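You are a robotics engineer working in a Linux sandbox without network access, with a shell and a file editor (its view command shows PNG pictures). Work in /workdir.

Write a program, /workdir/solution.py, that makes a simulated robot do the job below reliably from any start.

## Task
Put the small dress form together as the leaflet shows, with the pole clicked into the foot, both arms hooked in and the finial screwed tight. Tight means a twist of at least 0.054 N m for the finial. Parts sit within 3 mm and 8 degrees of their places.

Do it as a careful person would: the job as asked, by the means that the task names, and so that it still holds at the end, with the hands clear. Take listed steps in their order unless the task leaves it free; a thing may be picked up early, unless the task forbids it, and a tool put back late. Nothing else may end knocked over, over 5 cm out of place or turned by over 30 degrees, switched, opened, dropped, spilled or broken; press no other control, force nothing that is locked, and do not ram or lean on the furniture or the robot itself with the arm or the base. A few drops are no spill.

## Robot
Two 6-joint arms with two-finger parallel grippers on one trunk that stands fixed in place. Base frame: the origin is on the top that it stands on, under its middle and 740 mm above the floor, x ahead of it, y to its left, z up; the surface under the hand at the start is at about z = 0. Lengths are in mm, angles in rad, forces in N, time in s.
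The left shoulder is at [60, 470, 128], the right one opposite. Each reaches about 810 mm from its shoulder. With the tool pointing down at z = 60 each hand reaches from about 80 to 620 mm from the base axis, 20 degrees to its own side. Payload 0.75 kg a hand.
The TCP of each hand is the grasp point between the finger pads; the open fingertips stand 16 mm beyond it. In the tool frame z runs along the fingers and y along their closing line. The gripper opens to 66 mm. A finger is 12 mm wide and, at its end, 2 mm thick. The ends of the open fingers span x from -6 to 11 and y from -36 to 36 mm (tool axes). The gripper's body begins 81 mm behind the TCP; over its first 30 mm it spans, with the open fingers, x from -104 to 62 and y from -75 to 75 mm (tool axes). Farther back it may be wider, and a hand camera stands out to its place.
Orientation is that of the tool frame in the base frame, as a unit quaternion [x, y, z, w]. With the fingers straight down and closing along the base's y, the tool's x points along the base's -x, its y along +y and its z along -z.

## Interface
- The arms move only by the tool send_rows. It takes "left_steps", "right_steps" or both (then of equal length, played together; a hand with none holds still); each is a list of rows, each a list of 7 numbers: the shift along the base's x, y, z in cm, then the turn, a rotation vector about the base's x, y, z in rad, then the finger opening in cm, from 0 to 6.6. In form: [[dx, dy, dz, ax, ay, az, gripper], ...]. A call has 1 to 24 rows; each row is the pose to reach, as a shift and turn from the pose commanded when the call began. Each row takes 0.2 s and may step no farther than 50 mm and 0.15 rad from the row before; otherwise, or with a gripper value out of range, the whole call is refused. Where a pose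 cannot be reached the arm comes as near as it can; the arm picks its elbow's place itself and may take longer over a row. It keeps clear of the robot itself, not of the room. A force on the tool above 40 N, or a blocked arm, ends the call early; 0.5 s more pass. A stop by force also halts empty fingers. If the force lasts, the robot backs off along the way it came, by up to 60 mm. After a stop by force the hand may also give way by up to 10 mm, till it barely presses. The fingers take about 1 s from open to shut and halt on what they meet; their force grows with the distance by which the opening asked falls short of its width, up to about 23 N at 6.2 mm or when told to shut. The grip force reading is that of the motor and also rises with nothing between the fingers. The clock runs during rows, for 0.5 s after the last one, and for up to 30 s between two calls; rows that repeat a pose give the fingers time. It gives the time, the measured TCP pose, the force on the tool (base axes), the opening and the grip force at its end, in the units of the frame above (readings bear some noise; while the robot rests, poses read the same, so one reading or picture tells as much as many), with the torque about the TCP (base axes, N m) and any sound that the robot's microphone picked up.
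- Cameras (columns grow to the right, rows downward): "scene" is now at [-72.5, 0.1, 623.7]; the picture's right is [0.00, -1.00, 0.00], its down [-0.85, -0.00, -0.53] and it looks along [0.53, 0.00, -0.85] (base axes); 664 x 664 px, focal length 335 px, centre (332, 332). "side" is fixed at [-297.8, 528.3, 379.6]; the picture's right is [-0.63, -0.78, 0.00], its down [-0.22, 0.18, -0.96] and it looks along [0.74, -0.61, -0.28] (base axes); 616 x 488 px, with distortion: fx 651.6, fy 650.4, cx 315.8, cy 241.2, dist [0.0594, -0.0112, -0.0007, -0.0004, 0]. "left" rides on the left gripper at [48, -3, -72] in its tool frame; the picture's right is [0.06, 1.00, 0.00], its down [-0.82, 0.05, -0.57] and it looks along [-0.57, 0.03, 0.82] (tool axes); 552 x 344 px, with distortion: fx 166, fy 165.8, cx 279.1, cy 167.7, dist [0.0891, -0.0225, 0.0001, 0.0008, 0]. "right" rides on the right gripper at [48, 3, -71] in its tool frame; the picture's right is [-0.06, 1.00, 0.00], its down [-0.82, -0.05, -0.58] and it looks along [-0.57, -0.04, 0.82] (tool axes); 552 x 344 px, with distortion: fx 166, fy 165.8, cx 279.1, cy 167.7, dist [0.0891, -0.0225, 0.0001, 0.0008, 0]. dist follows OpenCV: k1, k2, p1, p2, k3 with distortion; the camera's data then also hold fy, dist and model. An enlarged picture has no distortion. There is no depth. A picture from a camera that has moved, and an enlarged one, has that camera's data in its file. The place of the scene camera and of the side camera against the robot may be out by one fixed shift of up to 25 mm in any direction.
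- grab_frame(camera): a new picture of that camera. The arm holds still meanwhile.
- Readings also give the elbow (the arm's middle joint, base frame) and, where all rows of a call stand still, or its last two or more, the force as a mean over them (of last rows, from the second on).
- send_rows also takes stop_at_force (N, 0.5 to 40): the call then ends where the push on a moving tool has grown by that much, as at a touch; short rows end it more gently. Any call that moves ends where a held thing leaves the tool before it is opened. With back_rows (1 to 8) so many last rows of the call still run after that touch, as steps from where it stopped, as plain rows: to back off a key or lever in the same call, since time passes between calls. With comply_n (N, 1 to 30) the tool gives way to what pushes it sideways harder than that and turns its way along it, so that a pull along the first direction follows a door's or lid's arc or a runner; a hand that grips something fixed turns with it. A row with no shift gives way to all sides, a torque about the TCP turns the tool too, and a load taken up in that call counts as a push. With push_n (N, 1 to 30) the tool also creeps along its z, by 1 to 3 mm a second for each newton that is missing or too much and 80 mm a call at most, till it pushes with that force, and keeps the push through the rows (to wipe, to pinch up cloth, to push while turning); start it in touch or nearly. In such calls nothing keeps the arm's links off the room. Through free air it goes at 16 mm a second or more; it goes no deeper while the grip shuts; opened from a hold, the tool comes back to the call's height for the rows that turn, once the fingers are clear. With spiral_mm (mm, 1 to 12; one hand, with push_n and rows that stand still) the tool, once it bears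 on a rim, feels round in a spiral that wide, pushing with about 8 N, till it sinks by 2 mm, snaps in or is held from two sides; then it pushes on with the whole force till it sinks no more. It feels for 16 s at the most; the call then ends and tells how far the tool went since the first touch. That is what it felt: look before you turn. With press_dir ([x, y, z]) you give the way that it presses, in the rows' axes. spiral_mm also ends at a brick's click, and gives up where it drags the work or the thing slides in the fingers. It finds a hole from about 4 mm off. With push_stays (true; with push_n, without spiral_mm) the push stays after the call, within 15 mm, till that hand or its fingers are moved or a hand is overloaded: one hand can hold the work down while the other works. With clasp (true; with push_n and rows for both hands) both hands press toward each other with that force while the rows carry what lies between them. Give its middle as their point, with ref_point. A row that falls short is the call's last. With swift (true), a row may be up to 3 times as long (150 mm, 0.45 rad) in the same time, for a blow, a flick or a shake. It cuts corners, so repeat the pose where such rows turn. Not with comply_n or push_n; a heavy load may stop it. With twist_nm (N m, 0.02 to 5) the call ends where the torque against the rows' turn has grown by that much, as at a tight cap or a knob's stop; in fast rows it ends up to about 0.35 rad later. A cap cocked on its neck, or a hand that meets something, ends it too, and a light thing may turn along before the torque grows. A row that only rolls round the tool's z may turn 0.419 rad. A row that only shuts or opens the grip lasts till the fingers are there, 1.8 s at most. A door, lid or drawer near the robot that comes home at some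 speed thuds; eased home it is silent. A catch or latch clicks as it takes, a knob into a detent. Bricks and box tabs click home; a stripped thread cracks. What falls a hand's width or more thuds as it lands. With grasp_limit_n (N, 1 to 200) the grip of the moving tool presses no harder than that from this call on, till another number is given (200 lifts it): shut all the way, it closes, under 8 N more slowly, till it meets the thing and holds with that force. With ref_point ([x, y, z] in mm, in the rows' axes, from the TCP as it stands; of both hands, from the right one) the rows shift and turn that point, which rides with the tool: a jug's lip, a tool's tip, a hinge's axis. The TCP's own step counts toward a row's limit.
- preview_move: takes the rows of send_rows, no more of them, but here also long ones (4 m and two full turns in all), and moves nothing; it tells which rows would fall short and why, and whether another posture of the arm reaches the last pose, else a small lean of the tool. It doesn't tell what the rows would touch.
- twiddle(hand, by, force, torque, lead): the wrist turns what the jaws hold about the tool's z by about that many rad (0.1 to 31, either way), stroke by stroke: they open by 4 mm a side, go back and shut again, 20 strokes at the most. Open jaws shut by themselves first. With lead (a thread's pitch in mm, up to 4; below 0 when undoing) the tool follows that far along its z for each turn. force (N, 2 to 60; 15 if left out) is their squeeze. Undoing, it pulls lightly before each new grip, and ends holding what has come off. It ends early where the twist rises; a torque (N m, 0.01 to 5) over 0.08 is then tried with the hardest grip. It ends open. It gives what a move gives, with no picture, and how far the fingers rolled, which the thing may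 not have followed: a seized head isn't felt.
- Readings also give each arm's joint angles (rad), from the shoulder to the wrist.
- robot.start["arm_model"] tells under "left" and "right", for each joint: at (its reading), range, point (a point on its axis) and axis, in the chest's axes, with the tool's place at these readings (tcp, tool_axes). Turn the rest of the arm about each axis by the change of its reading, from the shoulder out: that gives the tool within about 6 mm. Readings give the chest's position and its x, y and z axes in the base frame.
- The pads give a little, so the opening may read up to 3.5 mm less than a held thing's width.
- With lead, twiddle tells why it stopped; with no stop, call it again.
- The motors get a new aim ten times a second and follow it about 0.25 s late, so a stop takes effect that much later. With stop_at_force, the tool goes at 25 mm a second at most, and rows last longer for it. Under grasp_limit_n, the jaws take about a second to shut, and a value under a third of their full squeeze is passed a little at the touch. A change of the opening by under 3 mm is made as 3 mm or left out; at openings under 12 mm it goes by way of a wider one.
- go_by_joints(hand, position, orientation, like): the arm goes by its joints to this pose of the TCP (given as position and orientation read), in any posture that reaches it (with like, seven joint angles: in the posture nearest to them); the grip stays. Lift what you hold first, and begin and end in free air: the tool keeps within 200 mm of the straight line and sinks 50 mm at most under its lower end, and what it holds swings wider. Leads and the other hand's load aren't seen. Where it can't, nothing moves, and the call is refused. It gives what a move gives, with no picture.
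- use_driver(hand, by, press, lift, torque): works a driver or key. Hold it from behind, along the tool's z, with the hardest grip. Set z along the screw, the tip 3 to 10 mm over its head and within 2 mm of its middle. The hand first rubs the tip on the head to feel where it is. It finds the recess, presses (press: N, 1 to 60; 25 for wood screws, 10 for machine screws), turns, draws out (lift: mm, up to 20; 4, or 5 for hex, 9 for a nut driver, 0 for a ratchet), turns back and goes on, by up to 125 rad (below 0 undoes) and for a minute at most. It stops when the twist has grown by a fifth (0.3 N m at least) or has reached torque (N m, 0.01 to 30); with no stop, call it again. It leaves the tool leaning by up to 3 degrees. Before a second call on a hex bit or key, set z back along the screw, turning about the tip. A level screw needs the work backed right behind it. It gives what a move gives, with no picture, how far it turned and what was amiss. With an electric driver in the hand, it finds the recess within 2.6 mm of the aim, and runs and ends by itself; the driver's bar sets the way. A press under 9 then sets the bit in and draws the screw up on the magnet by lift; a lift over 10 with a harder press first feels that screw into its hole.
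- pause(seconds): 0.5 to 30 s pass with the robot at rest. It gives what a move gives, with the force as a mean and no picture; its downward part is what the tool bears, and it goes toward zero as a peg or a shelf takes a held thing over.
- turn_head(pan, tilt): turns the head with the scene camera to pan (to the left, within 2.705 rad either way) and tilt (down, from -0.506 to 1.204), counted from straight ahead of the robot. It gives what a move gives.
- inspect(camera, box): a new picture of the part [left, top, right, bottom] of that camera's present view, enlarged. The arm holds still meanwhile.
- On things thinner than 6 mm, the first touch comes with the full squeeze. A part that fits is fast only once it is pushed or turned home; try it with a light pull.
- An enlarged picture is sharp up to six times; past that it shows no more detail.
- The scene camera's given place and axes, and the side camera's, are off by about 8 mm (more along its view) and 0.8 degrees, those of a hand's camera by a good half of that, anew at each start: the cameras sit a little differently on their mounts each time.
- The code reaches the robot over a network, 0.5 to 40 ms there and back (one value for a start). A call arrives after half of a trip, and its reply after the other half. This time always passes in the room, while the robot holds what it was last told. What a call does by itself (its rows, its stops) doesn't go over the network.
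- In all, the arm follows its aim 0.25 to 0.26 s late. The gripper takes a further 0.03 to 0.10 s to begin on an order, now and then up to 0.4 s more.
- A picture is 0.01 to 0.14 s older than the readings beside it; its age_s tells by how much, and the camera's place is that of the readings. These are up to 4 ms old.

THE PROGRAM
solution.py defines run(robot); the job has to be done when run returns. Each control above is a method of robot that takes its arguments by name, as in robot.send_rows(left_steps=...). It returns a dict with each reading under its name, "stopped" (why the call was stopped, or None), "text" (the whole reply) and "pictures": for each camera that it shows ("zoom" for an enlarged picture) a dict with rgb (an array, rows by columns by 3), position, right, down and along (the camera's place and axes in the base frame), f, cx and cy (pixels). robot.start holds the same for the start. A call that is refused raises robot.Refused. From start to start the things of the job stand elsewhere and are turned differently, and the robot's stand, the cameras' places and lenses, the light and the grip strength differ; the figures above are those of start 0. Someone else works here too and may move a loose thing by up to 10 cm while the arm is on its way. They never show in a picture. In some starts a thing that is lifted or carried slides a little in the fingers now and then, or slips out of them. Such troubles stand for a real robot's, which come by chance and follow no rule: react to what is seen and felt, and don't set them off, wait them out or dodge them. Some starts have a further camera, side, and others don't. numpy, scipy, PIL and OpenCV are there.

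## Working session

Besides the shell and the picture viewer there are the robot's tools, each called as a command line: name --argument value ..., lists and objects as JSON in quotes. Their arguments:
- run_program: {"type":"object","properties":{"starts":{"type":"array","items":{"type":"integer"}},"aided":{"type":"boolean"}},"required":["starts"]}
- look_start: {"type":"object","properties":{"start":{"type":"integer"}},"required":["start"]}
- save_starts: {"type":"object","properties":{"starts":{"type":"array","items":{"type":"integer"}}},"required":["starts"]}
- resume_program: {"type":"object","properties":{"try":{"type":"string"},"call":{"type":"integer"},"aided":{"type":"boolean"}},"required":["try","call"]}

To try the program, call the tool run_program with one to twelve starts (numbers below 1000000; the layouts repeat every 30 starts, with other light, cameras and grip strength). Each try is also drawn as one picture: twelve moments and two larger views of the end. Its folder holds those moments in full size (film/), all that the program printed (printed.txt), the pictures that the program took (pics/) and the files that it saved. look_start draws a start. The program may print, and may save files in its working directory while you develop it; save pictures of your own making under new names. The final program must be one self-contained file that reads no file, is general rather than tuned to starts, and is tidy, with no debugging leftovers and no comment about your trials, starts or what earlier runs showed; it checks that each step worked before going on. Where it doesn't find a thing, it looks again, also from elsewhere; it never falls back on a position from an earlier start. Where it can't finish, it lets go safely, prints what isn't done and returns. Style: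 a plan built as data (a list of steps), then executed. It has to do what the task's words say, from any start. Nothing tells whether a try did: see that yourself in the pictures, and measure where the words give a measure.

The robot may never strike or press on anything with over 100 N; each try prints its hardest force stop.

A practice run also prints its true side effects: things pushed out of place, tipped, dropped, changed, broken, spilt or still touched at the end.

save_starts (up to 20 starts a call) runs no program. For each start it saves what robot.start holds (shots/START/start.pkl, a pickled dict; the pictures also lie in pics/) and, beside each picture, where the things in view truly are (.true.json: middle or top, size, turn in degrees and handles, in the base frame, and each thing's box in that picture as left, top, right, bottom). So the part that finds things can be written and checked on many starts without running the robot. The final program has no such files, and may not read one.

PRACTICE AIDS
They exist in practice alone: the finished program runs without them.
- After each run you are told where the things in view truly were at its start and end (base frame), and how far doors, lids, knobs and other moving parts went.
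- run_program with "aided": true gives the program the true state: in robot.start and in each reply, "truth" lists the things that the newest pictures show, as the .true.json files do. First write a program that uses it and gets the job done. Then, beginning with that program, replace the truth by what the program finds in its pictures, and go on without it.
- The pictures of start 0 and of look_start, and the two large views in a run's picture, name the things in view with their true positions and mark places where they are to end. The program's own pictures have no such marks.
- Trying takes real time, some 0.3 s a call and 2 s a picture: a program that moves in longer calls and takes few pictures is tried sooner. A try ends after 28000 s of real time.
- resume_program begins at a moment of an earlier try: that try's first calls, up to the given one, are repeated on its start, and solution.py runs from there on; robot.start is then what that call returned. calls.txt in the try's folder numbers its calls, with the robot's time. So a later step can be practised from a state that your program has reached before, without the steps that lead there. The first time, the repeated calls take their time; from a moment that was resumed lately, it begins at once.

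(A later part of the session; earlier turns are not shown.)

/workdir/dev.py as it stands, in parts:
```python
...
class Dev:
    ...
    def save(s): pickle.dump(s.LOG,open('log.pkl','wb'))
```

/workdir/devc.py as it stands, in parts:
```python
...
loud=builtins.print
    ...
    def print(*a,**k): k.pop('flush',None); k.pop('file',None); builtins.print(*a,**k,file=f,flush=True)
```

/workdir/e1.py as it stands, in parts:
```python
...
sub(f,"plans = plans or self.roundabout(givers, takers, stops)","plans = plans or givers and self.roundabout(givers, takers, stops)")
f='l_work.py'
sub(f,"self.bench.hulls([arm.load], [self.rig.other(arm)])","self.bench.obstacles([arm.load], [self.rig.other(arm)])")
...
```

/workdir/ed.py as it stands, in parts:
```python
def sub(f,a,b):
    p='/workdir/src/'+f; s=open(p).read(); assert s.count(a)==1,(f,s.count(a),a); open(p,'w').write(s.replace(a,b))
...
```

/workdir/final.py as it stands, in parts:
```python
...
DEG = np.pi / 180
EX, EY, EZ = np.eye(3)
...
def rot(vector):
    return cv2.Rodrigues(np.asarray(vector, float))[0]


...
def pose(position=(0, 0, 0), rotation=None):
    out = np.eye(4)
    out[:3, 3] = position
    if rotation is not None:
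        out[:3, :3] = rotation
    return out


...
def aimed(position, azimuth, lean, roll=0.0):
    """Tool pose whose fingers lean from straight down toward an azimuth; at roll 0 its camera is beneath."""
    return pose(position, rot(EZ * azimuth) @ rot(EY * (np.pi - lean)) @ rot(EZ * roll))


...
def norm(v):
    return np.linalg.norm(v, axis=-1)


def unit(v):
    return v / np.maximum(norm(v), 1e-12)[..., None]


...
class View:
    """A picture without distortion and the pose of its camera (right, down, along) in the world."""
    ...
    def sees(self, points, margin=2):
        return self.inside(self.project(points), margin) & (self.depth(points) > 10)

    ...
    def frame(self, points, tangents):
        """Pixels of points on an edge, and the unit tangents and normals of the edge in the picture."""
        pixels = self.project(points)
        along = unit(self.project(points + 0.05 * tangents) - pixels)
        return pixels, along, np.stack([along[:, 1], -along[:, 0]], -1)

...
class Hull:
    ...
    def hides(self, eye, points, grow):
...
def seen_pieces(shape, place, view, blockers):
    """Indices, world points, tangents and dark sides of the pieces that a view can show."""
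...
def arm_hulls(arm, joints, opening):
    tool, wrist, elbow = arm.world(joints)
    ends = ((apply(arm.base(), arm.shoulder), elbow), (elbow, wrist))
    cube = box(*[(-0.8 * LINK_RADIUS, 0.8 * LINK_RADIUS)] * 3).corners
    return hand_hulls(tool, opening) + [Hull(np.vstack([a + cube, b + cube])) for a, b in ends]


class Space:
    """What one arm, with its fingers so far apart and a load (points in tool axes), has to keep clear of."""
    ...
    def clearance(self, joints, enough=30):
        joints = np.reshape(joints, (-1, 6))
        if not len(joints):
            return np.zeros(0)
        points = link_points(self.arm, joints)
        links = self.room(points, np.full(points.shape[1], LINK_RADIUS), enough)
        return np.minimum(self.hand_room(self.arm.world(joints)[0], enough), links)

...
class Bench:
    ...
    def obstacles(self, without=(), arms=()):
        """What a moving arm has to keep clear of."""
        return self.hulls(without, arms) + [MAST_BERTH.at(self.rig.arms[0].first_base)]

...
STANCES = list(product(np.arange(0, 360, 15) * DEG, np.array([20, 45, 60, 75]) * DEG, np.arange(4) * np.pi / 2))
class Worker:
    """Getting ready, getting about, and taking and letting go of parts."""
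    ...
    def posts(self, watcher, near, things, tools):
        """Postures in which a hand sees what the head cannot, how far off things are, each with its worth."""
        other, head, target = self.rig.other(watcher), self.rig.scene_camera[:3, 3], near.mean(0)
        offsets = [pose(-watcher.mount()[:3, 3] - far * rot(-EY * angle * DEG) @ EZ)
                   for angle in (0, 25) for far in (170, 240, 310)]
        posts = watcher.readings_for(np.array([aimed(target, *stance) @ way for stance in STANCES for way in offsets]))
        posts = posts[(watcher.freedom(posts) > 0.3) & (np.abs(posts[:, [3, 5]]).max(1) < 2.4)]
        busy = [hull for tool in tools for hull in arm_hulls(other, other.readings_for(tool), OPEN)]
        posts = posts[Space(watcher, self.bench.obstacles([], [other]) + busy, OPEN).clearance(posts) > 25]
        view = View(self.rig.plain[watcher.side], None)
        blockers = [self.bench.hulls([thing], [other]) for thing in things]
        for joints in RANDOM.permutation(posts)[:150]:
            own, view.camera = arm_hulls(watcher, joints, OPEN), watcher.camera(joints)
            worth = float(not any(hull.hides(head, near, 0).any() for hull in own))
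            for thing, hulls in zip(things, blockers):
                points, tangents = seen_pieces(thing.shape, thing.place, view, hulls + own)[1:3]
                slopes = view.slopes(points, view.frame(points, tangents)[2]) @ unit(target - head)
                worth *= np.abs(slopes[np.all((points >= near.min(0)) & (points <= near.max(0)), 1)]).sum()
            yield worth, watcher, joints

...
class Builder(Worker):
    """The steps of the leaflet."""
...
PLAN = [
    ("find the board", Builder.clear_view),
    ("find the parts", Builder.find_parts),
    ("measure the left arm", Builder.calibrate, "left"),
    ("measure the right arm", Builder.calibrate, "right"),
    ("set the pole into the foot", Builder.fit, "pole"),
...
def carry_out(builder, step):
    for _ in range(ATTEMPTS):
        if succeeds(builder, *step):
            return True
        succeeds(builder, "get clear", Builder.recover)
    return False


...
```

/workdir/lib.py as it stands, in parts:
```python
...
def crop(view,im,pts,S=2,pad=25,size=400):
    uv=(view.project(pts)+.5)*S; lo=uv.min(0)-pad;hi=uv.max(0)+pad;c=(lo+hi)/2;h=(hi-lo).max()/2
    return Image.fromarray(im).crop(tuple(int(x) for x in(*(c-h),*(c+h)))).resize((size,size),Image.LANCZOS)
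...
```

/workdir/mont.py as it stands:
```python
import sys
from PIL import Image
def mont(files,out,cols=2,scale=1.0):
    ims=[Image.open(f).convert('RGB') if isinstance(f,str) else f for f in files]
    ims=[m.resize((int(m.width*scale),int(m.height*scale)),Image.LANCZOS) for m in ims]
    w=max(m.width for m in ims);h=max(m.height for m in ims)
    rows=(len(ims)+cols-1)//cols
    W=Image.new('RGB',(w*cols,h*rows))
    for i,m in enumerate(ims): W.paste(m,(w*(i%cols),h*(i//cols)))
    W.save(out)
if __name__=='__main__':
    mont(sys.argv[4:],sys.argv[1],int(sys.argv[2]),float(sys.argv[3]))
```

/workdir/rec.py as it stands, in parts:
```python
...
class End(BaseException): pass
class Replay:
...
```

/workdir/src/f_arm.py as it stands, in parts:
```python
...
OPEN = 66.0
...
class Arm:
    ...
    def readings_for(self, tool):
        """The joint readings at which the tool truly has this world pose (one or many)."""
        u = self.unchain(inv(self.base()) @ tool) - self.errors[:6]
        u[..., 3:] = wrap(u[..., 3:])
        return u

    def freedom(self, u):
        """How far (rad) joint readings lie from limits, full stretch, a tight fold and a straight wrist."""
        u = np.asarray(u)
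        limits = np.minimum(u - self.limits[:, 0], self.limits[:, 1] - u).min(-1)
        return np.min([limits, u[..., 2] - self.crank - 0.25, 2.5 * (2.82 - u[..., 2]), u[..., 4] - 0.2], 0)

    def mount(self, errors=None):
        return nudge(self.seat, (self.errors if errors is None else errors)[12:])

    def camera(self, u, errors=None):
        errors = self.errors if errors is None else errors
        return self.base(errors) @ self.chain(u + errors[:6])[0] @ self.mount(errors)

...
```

```bash
cd /workdir && cat full.py; cat mk.sh; cat off.py | head -40; sed -n 1,80p devc.py
```

```text
exec(open('/workdir/lib.py').read()); exec(open('/workdir/devc.py').read()); DUMP.append(1)
import traceback
quiet()
FROM=None; UPTO=99; AMONG=[]
def brief(robot,foot):
    return [(t['name'][:8],(np.array(t['centre'])-foot).astype(int).tolist(),t['tilt'],int(t['yaw'])) for t in robot.truth.values()]
def trouble_hook(w,step):
    log('TROUBLE in',step[0],'call',w.rig.robot.n); log(brief(w.rig.robot,w.foot0)); save_state(w,'t%d'%w.rig.robot.n)
def run(robot):
    first=0; global FROM
    for f,step in AMONG:
        c=pickle.load(open('/workdir/runs/'+f+'.state','rb'))['call']
        if abs([r['clock'] for _,_,r in load('/workdir/runs/'+f.split('/')[0])[:c+1] if 'clock' in r][-1]-robot.start['clock'])<3: FROM=(f,step)
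    if FROM: robot,w=resume(robot,FROM[0]); first=FROM[1]; w.foot0=w.__dict__.get('foot0',np.zeros(3))
    else:
        robot=Recorder(robot); w=Builder(robot); w.foot0=foot_of(robot) if 'truth' in robot.start else np.zeros(3)
    for n,step in list(enumerate(PLAN))[first:UPTO]:
        log('=====',n,step[0],'call',robot.n,'cpu',round(time.process_time()-T0),'real',round(time.time()-T1))
        try: ok=carry_out(w,step)
        except Exception: log(traceback.format_exc()); loud(traceback.format_exc()[-600:]); return
        if n==1 and 'truth' in robot.start: log('CHECK',check(w.bench,robot.start['truth'],w.foot0))
        if not ok: log('GAVE UP',step[0]); loud('GAVE UP',step[0]); succeeds(w,'let go',Builder.stand_down); return
        if n>=3: save_state(w,'p%d'%(n+1))
    log('DONE',robot.n,round(time.time()-T1)); loud('DONE')
#!/bin/bash
# mk.sh NAME driver.py : snapshot src to snap/NAME and make solution.py from a dev driver
mkdir -p snap; rm -rf snap/$1; cp -r src snap/$1; (echo "SRC='/workdir/snap/$1'"; cat ${2:-full.py}) > solution.py
# offline helpers: state(f) gives a Builder with a dummy robot
exec(open('/workdir/lib.py').read()); exec(open('/workdir/devc.py').read())
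class Dummy:
    class Refused(Exception): pass
def state(f):
    w=load_state(Dummy(),f)
    return w
def home(w):
    for a in w.arms: a.joints=w.homes[a]
# dev helpers on top of lib (exec after lib)
from rec import *
def truth_place(t,foot):
    return np.array(t['centre'])-foot
def foot_of(robot): return np.array([t for t in robot.start['truth'] if 'foot' in t['name']][0]['centre'])*(1,1,0)
def park(rig):
    for arm in rig.arms:
        u=arm.joints.copy(); u[1]-=.25
        rig.follow(arm,[arm.joints,u,arm.readings_for(aimed((230,arm.sign*400,330),0,0))]); rig.anchor(arm); arm.park=arm.joints
    rig.note(rig.robot.turn_head(pan=0.0,tilt=1.0)); rig.place_robot()
def check(bench,truth,foot):
    out=[]
    for k,p in bench.parts.items():
        T=[t for t in truth if p.name in t['name']]
        if p.place is None: out.append(k+' MISSING'); continue
        if not T: out.append(k+' ?'); continue
        t=min(T,key=lambda t:norm(t['centre']-foot-p.centre())); e=p.centre()-(t['centre']-foot)
        dy=wrap(yaw_of(p.place)-t['yaw']*DEG,2*np.pi/p.fold)/DEG if k!='finial' and 'arm' not in k else 0
        dt=lean_of(p.place)/DEG-t['tilt']
        if norm(e)>1.6 or abs(dy)>2 or abs(dt)>3: out.append('%s %s yaw %.0f tilt %.0f/%d'%(k,e.round(1),dy,lean_of(p.place)/DEG,t['tilt']))
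    return out
def pack(v): return dict(rgb=v.rgb.astype(np.uint8),f=v.f,cx=v.centre[0]+.5,cy=v.centre[1]+.5),v.camera
def save_state(w,name):
    """everything the worker knows, to go on from with resume_program"""
    r=w.rig.robot; w.rig.robot=None
    st=dict(arms=[{k:v for k,v in a.__dict__.items() if k!='load'} for a in w.arms],loads=[next((k for k,p in w.parts.items() if p is a.load),None) for a in w.arms],
      foot0=getattr(w,'foot0',None),places={k:(p.place,p.fitted) for k,p in w.parts.items()},sure={k:p.sure for k,p in w.parts.items()},memory=w.bench.memory and pack(w.bench.memory),cam=w.rig.scene_camera,fixed=[h.corners for h in w.bench.fixed],plain=w.rig.plain,
      homes=[w.homes[a] for a in w.arms],start={k:v for k,v in r.start.items()},call=r.n,heard=w.rig.heard)
    w.rig.robot=r; pickle.dump(st,open(name+'.state','wb')); log('STATE',name,'call',r.n)
def load_state(robot,f,cls=None):
    st=pickle.load(open('/workdir/runs/'+f+'.state','rb')); robot.start=st['start']; robot.n=st.get('call',0); w=(cls or Builder)(robot)
    for a,d,l,h in zip(w.arms,st['arms'],st['loads'],st['homes']): a.__dict__.update(d); a.load=w.parts.get(l); w.homes[a]=h
    for k,p in w.parts.items(): p.place,p.fitted=st['places'][k]
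    for k,p in w.parts.items(): p.sure=st.get('sure',{}).get(k,p.place is not None and k!='neck')
    w.bench.memory=View(*st['memory']) if st.get('memory') else None
    w.rig.scene_camera=st['cam']; w.bench.fixed=[Hull(c) for c in st['fixed']]; w.foot0=st.get('foot0',np.array((380,-40,0))); w.rig.plain=st['plain']; w.rig.heard=st.get('heard','snap')
    return w

def tr(robot,foot,*names): return [(t['name'][:8],(np.array(t['centre'])-foot).tolist(),t['tilt'],t['yaw']) for t in robot.last.get('truth',[]) if any(n in t['name'] for n in names)]
def resume(robot,f):
    now=robot.start; robot=Recorder(robot); w=load_state(robot,f); w.rig.note(now); return robot,w
def load_fits(d):
    f=open('/workdir/runs/'+d+'/fits.pkl','rb'); out={}
    while True:
        try: n,vs,fs,bl=pickle.load(f)
        except EOFError: return out
        out[n]=(vs,fs,bl)
def unpack(rec):
    vs,fs,bl=rec; return [View(dict(rgb=cv2.imdecode(b,1),f=f,cx=c[0]+.5,cy=c[1]+.5),cam) for b,f,c,cam in vs],fs,[Hull(c) for c in bl]

import builtins
loud=builtins.print
def quiet():
    """send all printing to log.txt"""
    global print
    f=open('log.txt','w')
    def print(*a,**k): k.pop('flush',None); k.pop('file',None); builtins.print(*a,**k,file=f,flush=True)
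```

```bash
cd /workdir && cat lib.py | head -50; nproc; cat > t_watch.py <<'EOF'
# replays a recorded run and, at each watch, compares criteria for the post.  t_watch.py RUN
import sys,os
exec(open('/workdir/lib.py').read()); exec(open('/workdir/devc.py').read())
d='/workdir/runs/'+sys.argv[1]; os.makedirs('/tmp/tw'+sys.argv[1],exist_ok=True); os.chdir('/tmp/tw'+sys.argv[1])
def show(*a,**k): pass
def log(*a): pass
def trouble_hook(*a): pass
def table(self,watcher,near,things,tools):
    other, head, target = self.rig.other(watcher), self.rig.scene_camera[:3, 3], near.mean(0)
    offsets = [pose(-watcher.mount()[:3, 3] - far * rot(-EY * angle * DEG) @ EZ) for angle in (0, 25) for far in (170, 240, 310)]
    posts = watcher.readings_for(np.array([aimed(target, *stance) @ way for stance in STANCES for way in offsets]))
    posts = posts[(watcher.freedom(posts) > 0.3) & (np.abs(posts[:, [3, 5]]).max(1) < 2.4)]
    busy = [hull for tool in tools for hull in arm_hulls(other, other.readings_for(tool), OPEN)]
    posts = posts[Space(watcher, self.bench.obstacles([], [other]) + busy, OPEN).clearance(posts) > 25]
    view = View(self.rig.plain[watcher.side], None)
    blockers = [self.bench.hulls([thing], [other]) for thing in things]
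    rows=[]
    for joints in posts:
        own, view.camera = arm_hulls(watcher, joints, OPEN), watcher.camera(joints)
        ok = float(not any(hull.hides(head, near, 0).any() for hull in own)); row=[]
        for thing, hulls in zip(things, blockers):
            points, tangents = seen_pieces(thing.shape, thing.place, view, hulls + own)[1:3]
            slopes = np.abs(view.slopes(points, view.frame(points, tangents)[2]) @ unit(target - head))
            inn=np.all((points >= near.min(0)) & (points <= near.max(0)), 1)
            row+=[ok*slopes[inn].sum(),ok*slopes[inn&view.sees(points,30)].sum()]
        rows.append(row+list(view.camera[:3,3]-target)+[view.camera[2,1]])
    return np.array(rows)
old=Worker.watch
def watch(self,near,things,tools=()):
    r=old(self,near,things,tools)
    if len(things)==2:
        arm=[a for a in self.arms if not a.load][0]; T=table(self,arm,near,things,tools)
        if len(T):
            f=lambda r:'L %3.0f/%3.0f B %3.0f/%3.0f cam %4.0f %4.0f %4.0f dn %4.1f'%tuple(r)
            cur=int(np.argmin(norm(T[:,4:7]-(arm.camera(arm.joints)[:3,3]-near.mean(0)))+50*abs(T[:,7]-arm.camera(arm.joints)[2,1])))
            h=1/(1/(T[:,1]+1e-6)+1/(T[:,3]+1e-6))
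            loud('%-9s n %3d | used %s | harm %s'%(things[0].name[:9],len(T),f(T[cur]),f(T[h.argmax()])),flush=True)
    return r
Worker.watch=watch
R=Replay(d); w=Builder(R)
try:
    for step in PLAN[:17]: carry_out(w,step)
except End: pass
EOF
export OMP_NUM_THREADS=1 OPENBLAS_NUM_THREADS=1; for r in 041_start267 041_start272 041_start295; do timeout 560 python3 t_watch.py $r > /tmp/tw_$r.txt 2>&1 & done; wait; tail -n 14 /tmp/tw_041*.txt | cut -c1-170
```

```text
import glob,pickle,sys,time; sys.path.insert(0,"/workdir")
for _f in sorted(glob.glob(globals().get('SRC','/workdir/src')+'/*.py')): exec(compile(open(_f).read(),_f,'exec'))
from PIL import Image
from mont import mont
np.set_printoptions(precision=2,suppress=True,linewidth=200)
def campose(p):
    R=np.array([p['right'],p['down'],p['along']]).T; u,_,vt=np.linalg.svd(R); return pose(p['position'],u@vt)
def pinhole(p): return p
def dots(view,pts,col=(0,255,0),im=None,S=2):
    if im is None: im=cv2.resize(view.rgb.astype(np.uint8),None,fx=S,fy=S,interpolation=cv2.INTER_CUBIC)
    pts=np.asarray(pts)
    if len(pts)==0: return im
    uv=view.project(pts)[view.depth(pts)>5] if pts.shape[1]==3 else pts
    for u in uv[view.inside(uv)]: cv2.circle(im,tuple(np.round(((u+.5)*S-.5)*16).astype(int).tolist()),16,col,-1,cv2.LINE_AA,4)
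    return im
def overlay(view,shape,place,blockers=(),im=None,S=2,col=(0,255,0)):
    return dots(view,seen_pieces(shape,place,view,blockers)[1],col,im,S)
def crop(view,im,pts,S=2,pad=25,size=400):
    uv=(view.project(pts)+.5)*S; lo=uv.min(0)-pad;hi=uv.max(0)+pad;c=(lo+hi)/2;h=(hi-lo).max()/2
    return Image.fromarray(im).crop(tuple(int(x) for x in(*(c-h),*(c+h)))).resize((size,size),Image.LANCZOS)
DEV=[]
T0=time.process_time(); T1=time.time()
def log(*a): print(*[np.round(x,1).tolist() if isinstance(x,np.ndarray) else round(float(x),2) if isinstance(x,float) else x for x in a],flush=True)
NSHOW=[0]; DUMP=[]
def show(views,fits,blockers):
    ims=[]
    for k,v in enumerate(views):
        im=None
        for (p,f),col in zip(fits,((0,255,0),(255,0,255),(0,255,255))): im=overlay(v,p.shape,shifted(f.place,f.shifts[k]),blockers,im,1,col)
        ims.append(Image.fromarray(im))
    if DUMP: pickle.dump((NSHOW[0]+1,[(cv2.imencode('.png',v.rgb.astype(np.uint8))[1],v.f,v.centre,v.camera) for v in views],[(p.name,f.place,f.shifts,f.share) for p,f in fits],[h.corners for h in blockers]),open('fits.pkl','ab'))
    NSHOW[0]+=1; mont(ims,'fit%03d.jpg'%NSHOW[0],len(ims),1)
    print('[f%d]'%NSHOW[0],end='')
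2
==> /tmp/tw_041_start267.txt <==
pole      n 224 | used L  38/ 38 B  52/ 49 cam   31 -116  120 dn  0.4 | harm L  38/ 38 B  52/ 49 cam   31 -116  120 dn  0.4
wooden st n 353 | used L  92/ 70 B  38/ 38 cam   31  116  120 dn  0.4 | harm L  81/ 81 B  42/ 42 cam    0  120  120 dn  0.4
hip block n 304 | used L  95/ 93 B  37/  0 cam   82 -142   44 dn  0.9 | harm L  69/ 69 B  43/ 43 cam   43 -159   44 dn  0.1
waist blo n 337 | used L 124/ 35 B  32/ 32 cam   82  142   44 dn -0.6 | harm L 100/ 80 B  43/ 43 cam   43  159   44 dn  0.1
chest blo n 315 | used L  97/ 97 B  38/  0 cam   42  159   44 dn  0.9 | harm L  76/ 69 B  43/ 43 cam   43  159   44 dn  0.1
slide on the shoulder block: the shoulder block is not where it was
shoulder  n 279 | used L  88/ 35 B  36/ 36 cam   43 -159   44 dn -0.6 | harm L  99/ 99 B  30/ 30 cam   80 -138   58 dn  1.0
padded ar n 333 | used L  92/ 88 B  47/  0 cam   82  142   44 dn  0.9 | harm L  77/ 77 B  45/ 45 cam  113  113   58 dn  1.0
padded ar n 275 | used L  94/ 90 B  55/  0 cam  116 -116   44 dn  0.9 | harm L  94/ 94 B  47/ 47 cam   74 -128   85 dn  0.2
neck bloc n 296 | used L 112/ 31 B  36/ 36 cam   43 -159   44 dn -0.6 | harm L  86/ 71 B  44/ 44 cam    0 -164   44 dn  0.1
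neck plat n 310 | used L  48/ 43 B  38/ 38 cam   38 -142   85 dn  0.2 | harm L  53/ 49 B  41/ 41 cam    0 -164   44 dn  0.1
finial    n 357 | used L  52/ 19 B  26/ 26 cam   82  142   44 dn -0.6 | harm L  42/ 38 B  28/ 28 cam   43  159   44 dn  0.1

==> /tmp/tw_041_start272.txt <==
pole      n 291 | used L  43/ 43 B  64/ 64 cam    0 -147   85 dn  0.2 | harm L  43/ 43 B  64/ 64 cam    0 -147   85 dn  0.2
wooden st n 281 | used L  88/ 64 B  46/ 46 cam    0  147   85 dn  0.2 | harm L  88/ 64 B  46/ 46 cam    0  147   85 dn  0.2
hip block n 315 | used L  99/ 99 B  25/ 25 cam    0 -160   58 dn  1.0 | harm L  51/ 51 B  46/ 46 cam   43 -159   44 dn  0.1
waist blo n 244 | used L 152/ 30 B  38/ 38 cam   42  159   44 dn -0.6 | harm L 103/ 89 B  46/ 46 cam   42  159   44 dn  0.1
chest blo n 258 | used L  68/ 52 B  49/ 49 cam    0  164   44 dn  0.1 | harm L  68/ 62 B  46/ 46 cam   42  159   44 dn  0.1
shoulder  n 331 | used L  60/ 36 B  51/ 51 cam    0 -164   44 dn  0.1 | harm L  83/ 69 B  33/ 33 cam    0 -232   62 dn  0.1
padded ar n 273 | used L  91/ 91 B  66/ 31 cam    0  147   85 dn  0.2 | harm L  66/ 66 B  59/ 59 cam   25   94  139 dn -0.4
padded ar n 330 | used L  94/ 94 B  66/ 30 cam    0 -147   85 dn  0.2 | harm L  64/ 64 B  57/ 57 cam   25  -94  139 dn -0.4
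neck bloc n 280 | used L 105/ 27 B  38/ 38 cam   43  159   44 dn -0.6 | harm L  76/ 64 B  51/ 51 cam    0  164   44 dn  0.1
neck plat n 287 | used L  57/ 57 B  47/ 47 cam    0 -164   44 dn  0.1 | harm L  57/ 57 B  47/ 47 cam    0 -164   44 dn  0.1
finial    n 289 | used L  40/ 31 B  29/ 29 cam   42  159   44 dn  0.1 | harm L  40/ 31 B  29/ 29 cam   42  159   44 dn  0.1

==> /tmp/tw_041_start295.txt <==
pole      n 220 | used L  36/ 36 B  76/ 55 cam   42 -159   44 dn  0.2 | harm L  36/ 36 B  76/ 55 cam   42 -159   44 dn  0.2
wooden st n 328 | used L  81/ 81 B  36/  0 cam   31  116  120 dn  1.0 | harm L  79/ 77 B  41/ 41 cam    0  120  120 dn  0.4
hip block n 293 | used L  61/ 43 B  46/ 46 cam   -0 -164   44 dn  0.1 | harm L  56/ 56 B  43/ 43 cam   42 -159   44 dn  0.1
waist blo n 321 | used L 114/ 75 B  46/ 46 cam    0  164   44 dn  0.1 | harm L 112/ 85 B  43/ 43 cam   42  159   44 dn  0.1
waist blo n 312 | used L 142/ 34 B  36/ 36 cam   43  159   44 dn -0.6 | harm L 102/ 82 B  43/ 43 cam   42  159   44 dn  0.1
chest blo n 274 | used L  79/ 72 B  44/ 44 cam   43  159   44 dn  0.1 | harm L  79/ 72 B  44/ 44 cam   43  159   44 dn  0.1
shoulder  n 313 | used L 104/104 B  30/ 30 cam   41 -154   58 dn  1.0 | harm L 104/104 B  30/ 30 cam   41 -154   58 dn  1.0
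padded ar n 320 | used L  97/ 97 B  46/ 30 cam   38  142   85 dn  0.2 | harm L  77/ 77 B  46/ 46 cam  113  113   58 dn  1.0
padded ar n 292 | used L  82/ 82 B  54/ 23 cam   -0 -147   85 dn  0.2 | harm L  72/ 72 B  46/ 46 cam  113 -113   58 dn  1.0
padded ar n 294 | used L 101/101 B  50/ 29 cam   38 -142   85 dn  0.2 | harm L  75/ 75 B  46/ 46 cam  113 -113   58 dn  1.0
neck bloc n 303 | used L  83/ 73 B  45/ 45 cam    0 -164   44 dn  0.1 | harm L  83/ 73 B  45/ 45 cam    0 -164   44 dn  0.1
neck plat n 309 | used L  72/ 72 B  38/  0 cam   42 -159   44 dn  0.9 | harm L  66/ 64 B  41/ 41 cam   -0 -164   44 dn  0.1
finial    n 330 | used L  50/ 19 B  25/ 25 cam   42  159   44 dn -0.6 | harm L  40/ 38 B  28/ 28 cam   43  159   44 dn  0.1
```

```bash
cd /workdir
cp -r src src_ctx12; ls runs/040_start272/film | tr '\n' ' '; python3 -c "
from PIL import Image
im=Image.open('runs/040_start272/film.png'); print(im.size)
w,h=im.size
im.crop((0,int(h*0.55),w,h)).save('m1.png')"
```

```text
00_0s.png 01_57s.png 02_111s.png 03_234s.png 04_346s.png 05_502s.png 06_637s.png 07_780s.png 08_887s.png 09_1106s.png 10_1368s.png 11_1554s.png (1280, 1000)
```

View /workdir/m1.png

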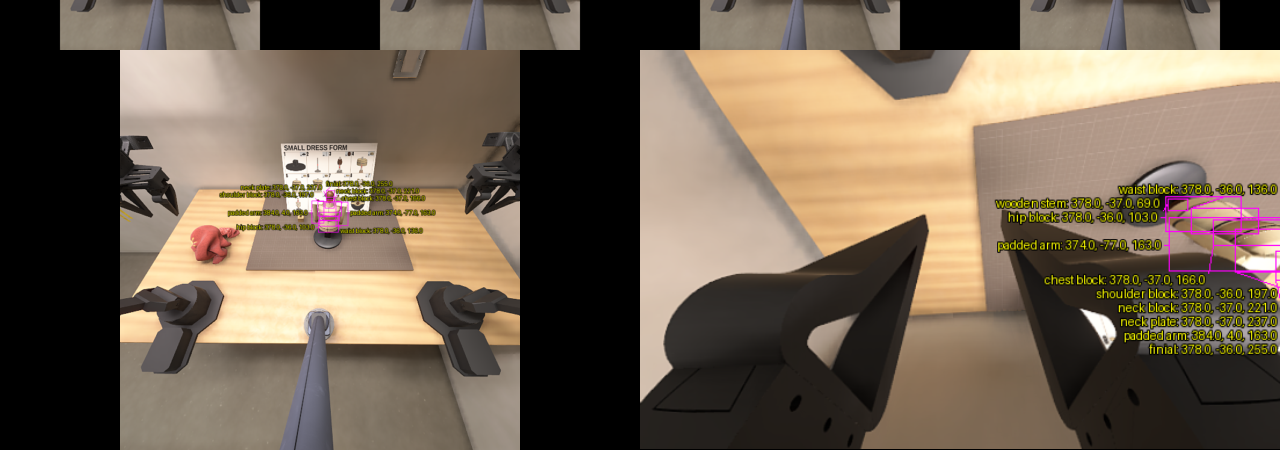

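```bash
cd /workdir && cat src/a_base.py | head -30 | grep import; python3 - <<'EOF'
from ed import sub
sub('l_work.py','''            own, view.camera = arm_hulls(watcher, joints, OPEN), watcher.camera(joints)
            worth = float(not any(hull.hides(head, near, 0).any() for hull in own))
            for thing, hulls in zip(things, blockers):
                points, tangents = seen_pieces(thing.shape, thing.place, view, hulls + own)[1:3]
                slopes = view.slopes(points, view.frame(points, tangents)[2]) @ unit(target - head)
                worth *= np.abs(slopes[np.all((points >= near.min(0)) & (points <= near.max(0)), 1)]).sum()
            yield worth, watcher, joints
''','''            own, view.camera = arm_hulls(watcher, joints, OPEN), watcher.camera(joints)
            if any(hull.hides(head, near, 0).any() for hull in own):
                continue
            worths = []
            for thing, hulls in zip(things, blockers):
                points, tangents = seen_pieces(thing.shape, thing.place, view, hulls + own)[1:3]
                slopes = view.slopes(points, view.frame(points, tangents)[2]) @ unit(target - head)
                counted = view.sees(points, 30) & np.all((points >= near.min(0)) & (points <= near.max(0)), 1)
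                worths.append(np.abs(slopes[counted]).sum())
            if min(worths) > 0:
                yield 1 / np.reciprocal(worths).sum(), watcher, joints
''')
sub('l_work.py','''        """Postures in which a hand sees what the head cannot, how far off things are, each with its worth."""
''','''        """Postures in which a hand sees what the head cannot, how far off things are, each with its worth.

        The thing that is seen worst weighs most. Edges near the picture's border do not count: they may fall outside.
        """
''')
EOF
sed -n 134,170p src/l_work.py; python3 build.py; diff good_038.py final.py | wc -l; awk 'length>120' final.py | wc -l
```

```text
import copy
from itertools import product
import cv2
import numpy as np
from scipy.ndimage import gaussian_filter1d
from scipy.spatial import ConvexHull
from scipy.spatial.transform import Rotation
    def posts(self, watcher, near, things, tools):
        """Postures in which a hand sees what the head cannot, how far off things are, each with its worth.

        The thing that is seen worst weighs most. Edges near the picture's border do not count: they may fall outside.
        """
        other, head, target = self.rig.other(watcher), self.rig.scene_camera[:3, 3], near.mean(0)
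        offsets = [pose(-watcher.mount()[:3, 3] - far * rot(-EY * angle * DEG) @ EZ)
                   for angle in (0, 25) for far in (170, 240, 310)]
        posts = watcher.readings_for(np.array([aimed(target, *stance) @ way for stance in STANCES for way in offsets]))
        posts = posts[(watcher.freedom(posts) > 0.3) & (np.abs(posts[:, [3, 5]]).max(1) < 2.4)]
        busy = [hull for tool in tools for hull in arm_hulls(other, other.readings_for(tool), OPEN)]
        posts = posts[Space(watcher, self.bench.obstacles([], [other]) + busy, OPEN).clearance(posts) > 25]
        view = View(self.rig.plain[watcher.side], None)
        blockers = [self.bench.hulls([thing], [other]) for thing in things]
        for joints in RANDOM.permutation(posts)[:150]:
            own, view.camera = arm_hulls(watcher, joints, OPEN), watcher.camera(joints)
            if any(hull.hides(head, near, 0).any() for hull in own):
                continue
            worths = []
            for thing, hulls in zip(things, blockers):
                points, tangents = seen_pieces(thing.shape, thing.place, view, hulls + own)[1:3]
                slopes = view.slopes(points, view.frame(points, tangents)[2]) @ unit(target - head)
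                counted = view.sees(points, 30) & np.all((points >= near.min(0)) & (points <= near.max(0)), 1)
                worths.append(np.abs(slopes[counted]).sum())
            if min(worths) > 0:
                yield 1 / np.reciprocal(worths).sum(), watcher, joints

    def watch(self, near, things, tools=()):
        """Posts an empty hand to watch things near some points, clear of these tool poses of the other; gives it."""
        posts = [post for arm in self.arms if not arm.load for post in self.posts(arm, near, things, tools)]
        worth, watcher, joints = max(posts, key=lambda post: post[0], default=(0, None, None))
        log("watch", len(posts), worth)  # DEV
        if not worth:
            return None
        watcher.grip = OPEN
        self.go(watcher, joints, 25)
        return watcher
2622 lines
21
0
```

```bash
cd /workdir && cat > /tmp/t_w1.py <<'EOF'
import sys,os
exec(open('/workdir/lib.py').read()); exec(open('/workdir/devc.py').read())
d='/workdir/runs/'+sys.argv[1]; os.chdir('/tmp')
def show(*a,**k): pass
def log(*a):
    if a[0]=='watch': loud(sys.argv[1],*a,flush=True); raise End()
def trouble_hook(*a): pass
R=Replay(d); w=Builder(R)
try:
    for step in PLAN[:7]: carry_out(w,step)
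except End: pass
EOF
export OMP_NUM_THREADS=1 OPENBLAS_NUM_THREADS=1; for r in 041_start267 041_start272; do timeout 500 python3 /tmp/t_w1.py $r 2>&1 | tail -2 & done; wait; grep -h -m1 -o "watch.*" runs/041_start267/log.txt runs/041_start272/log.txt; cp final.py solution.py; cp final.py cand_043.py; rm -rf snap/043; cp -r src snap/043
```

```text
041_start272 watch 75 188.6873916780235
041_start267 watch 81 133.949517434775
watch 82 133.95
watch 77 188.69
```

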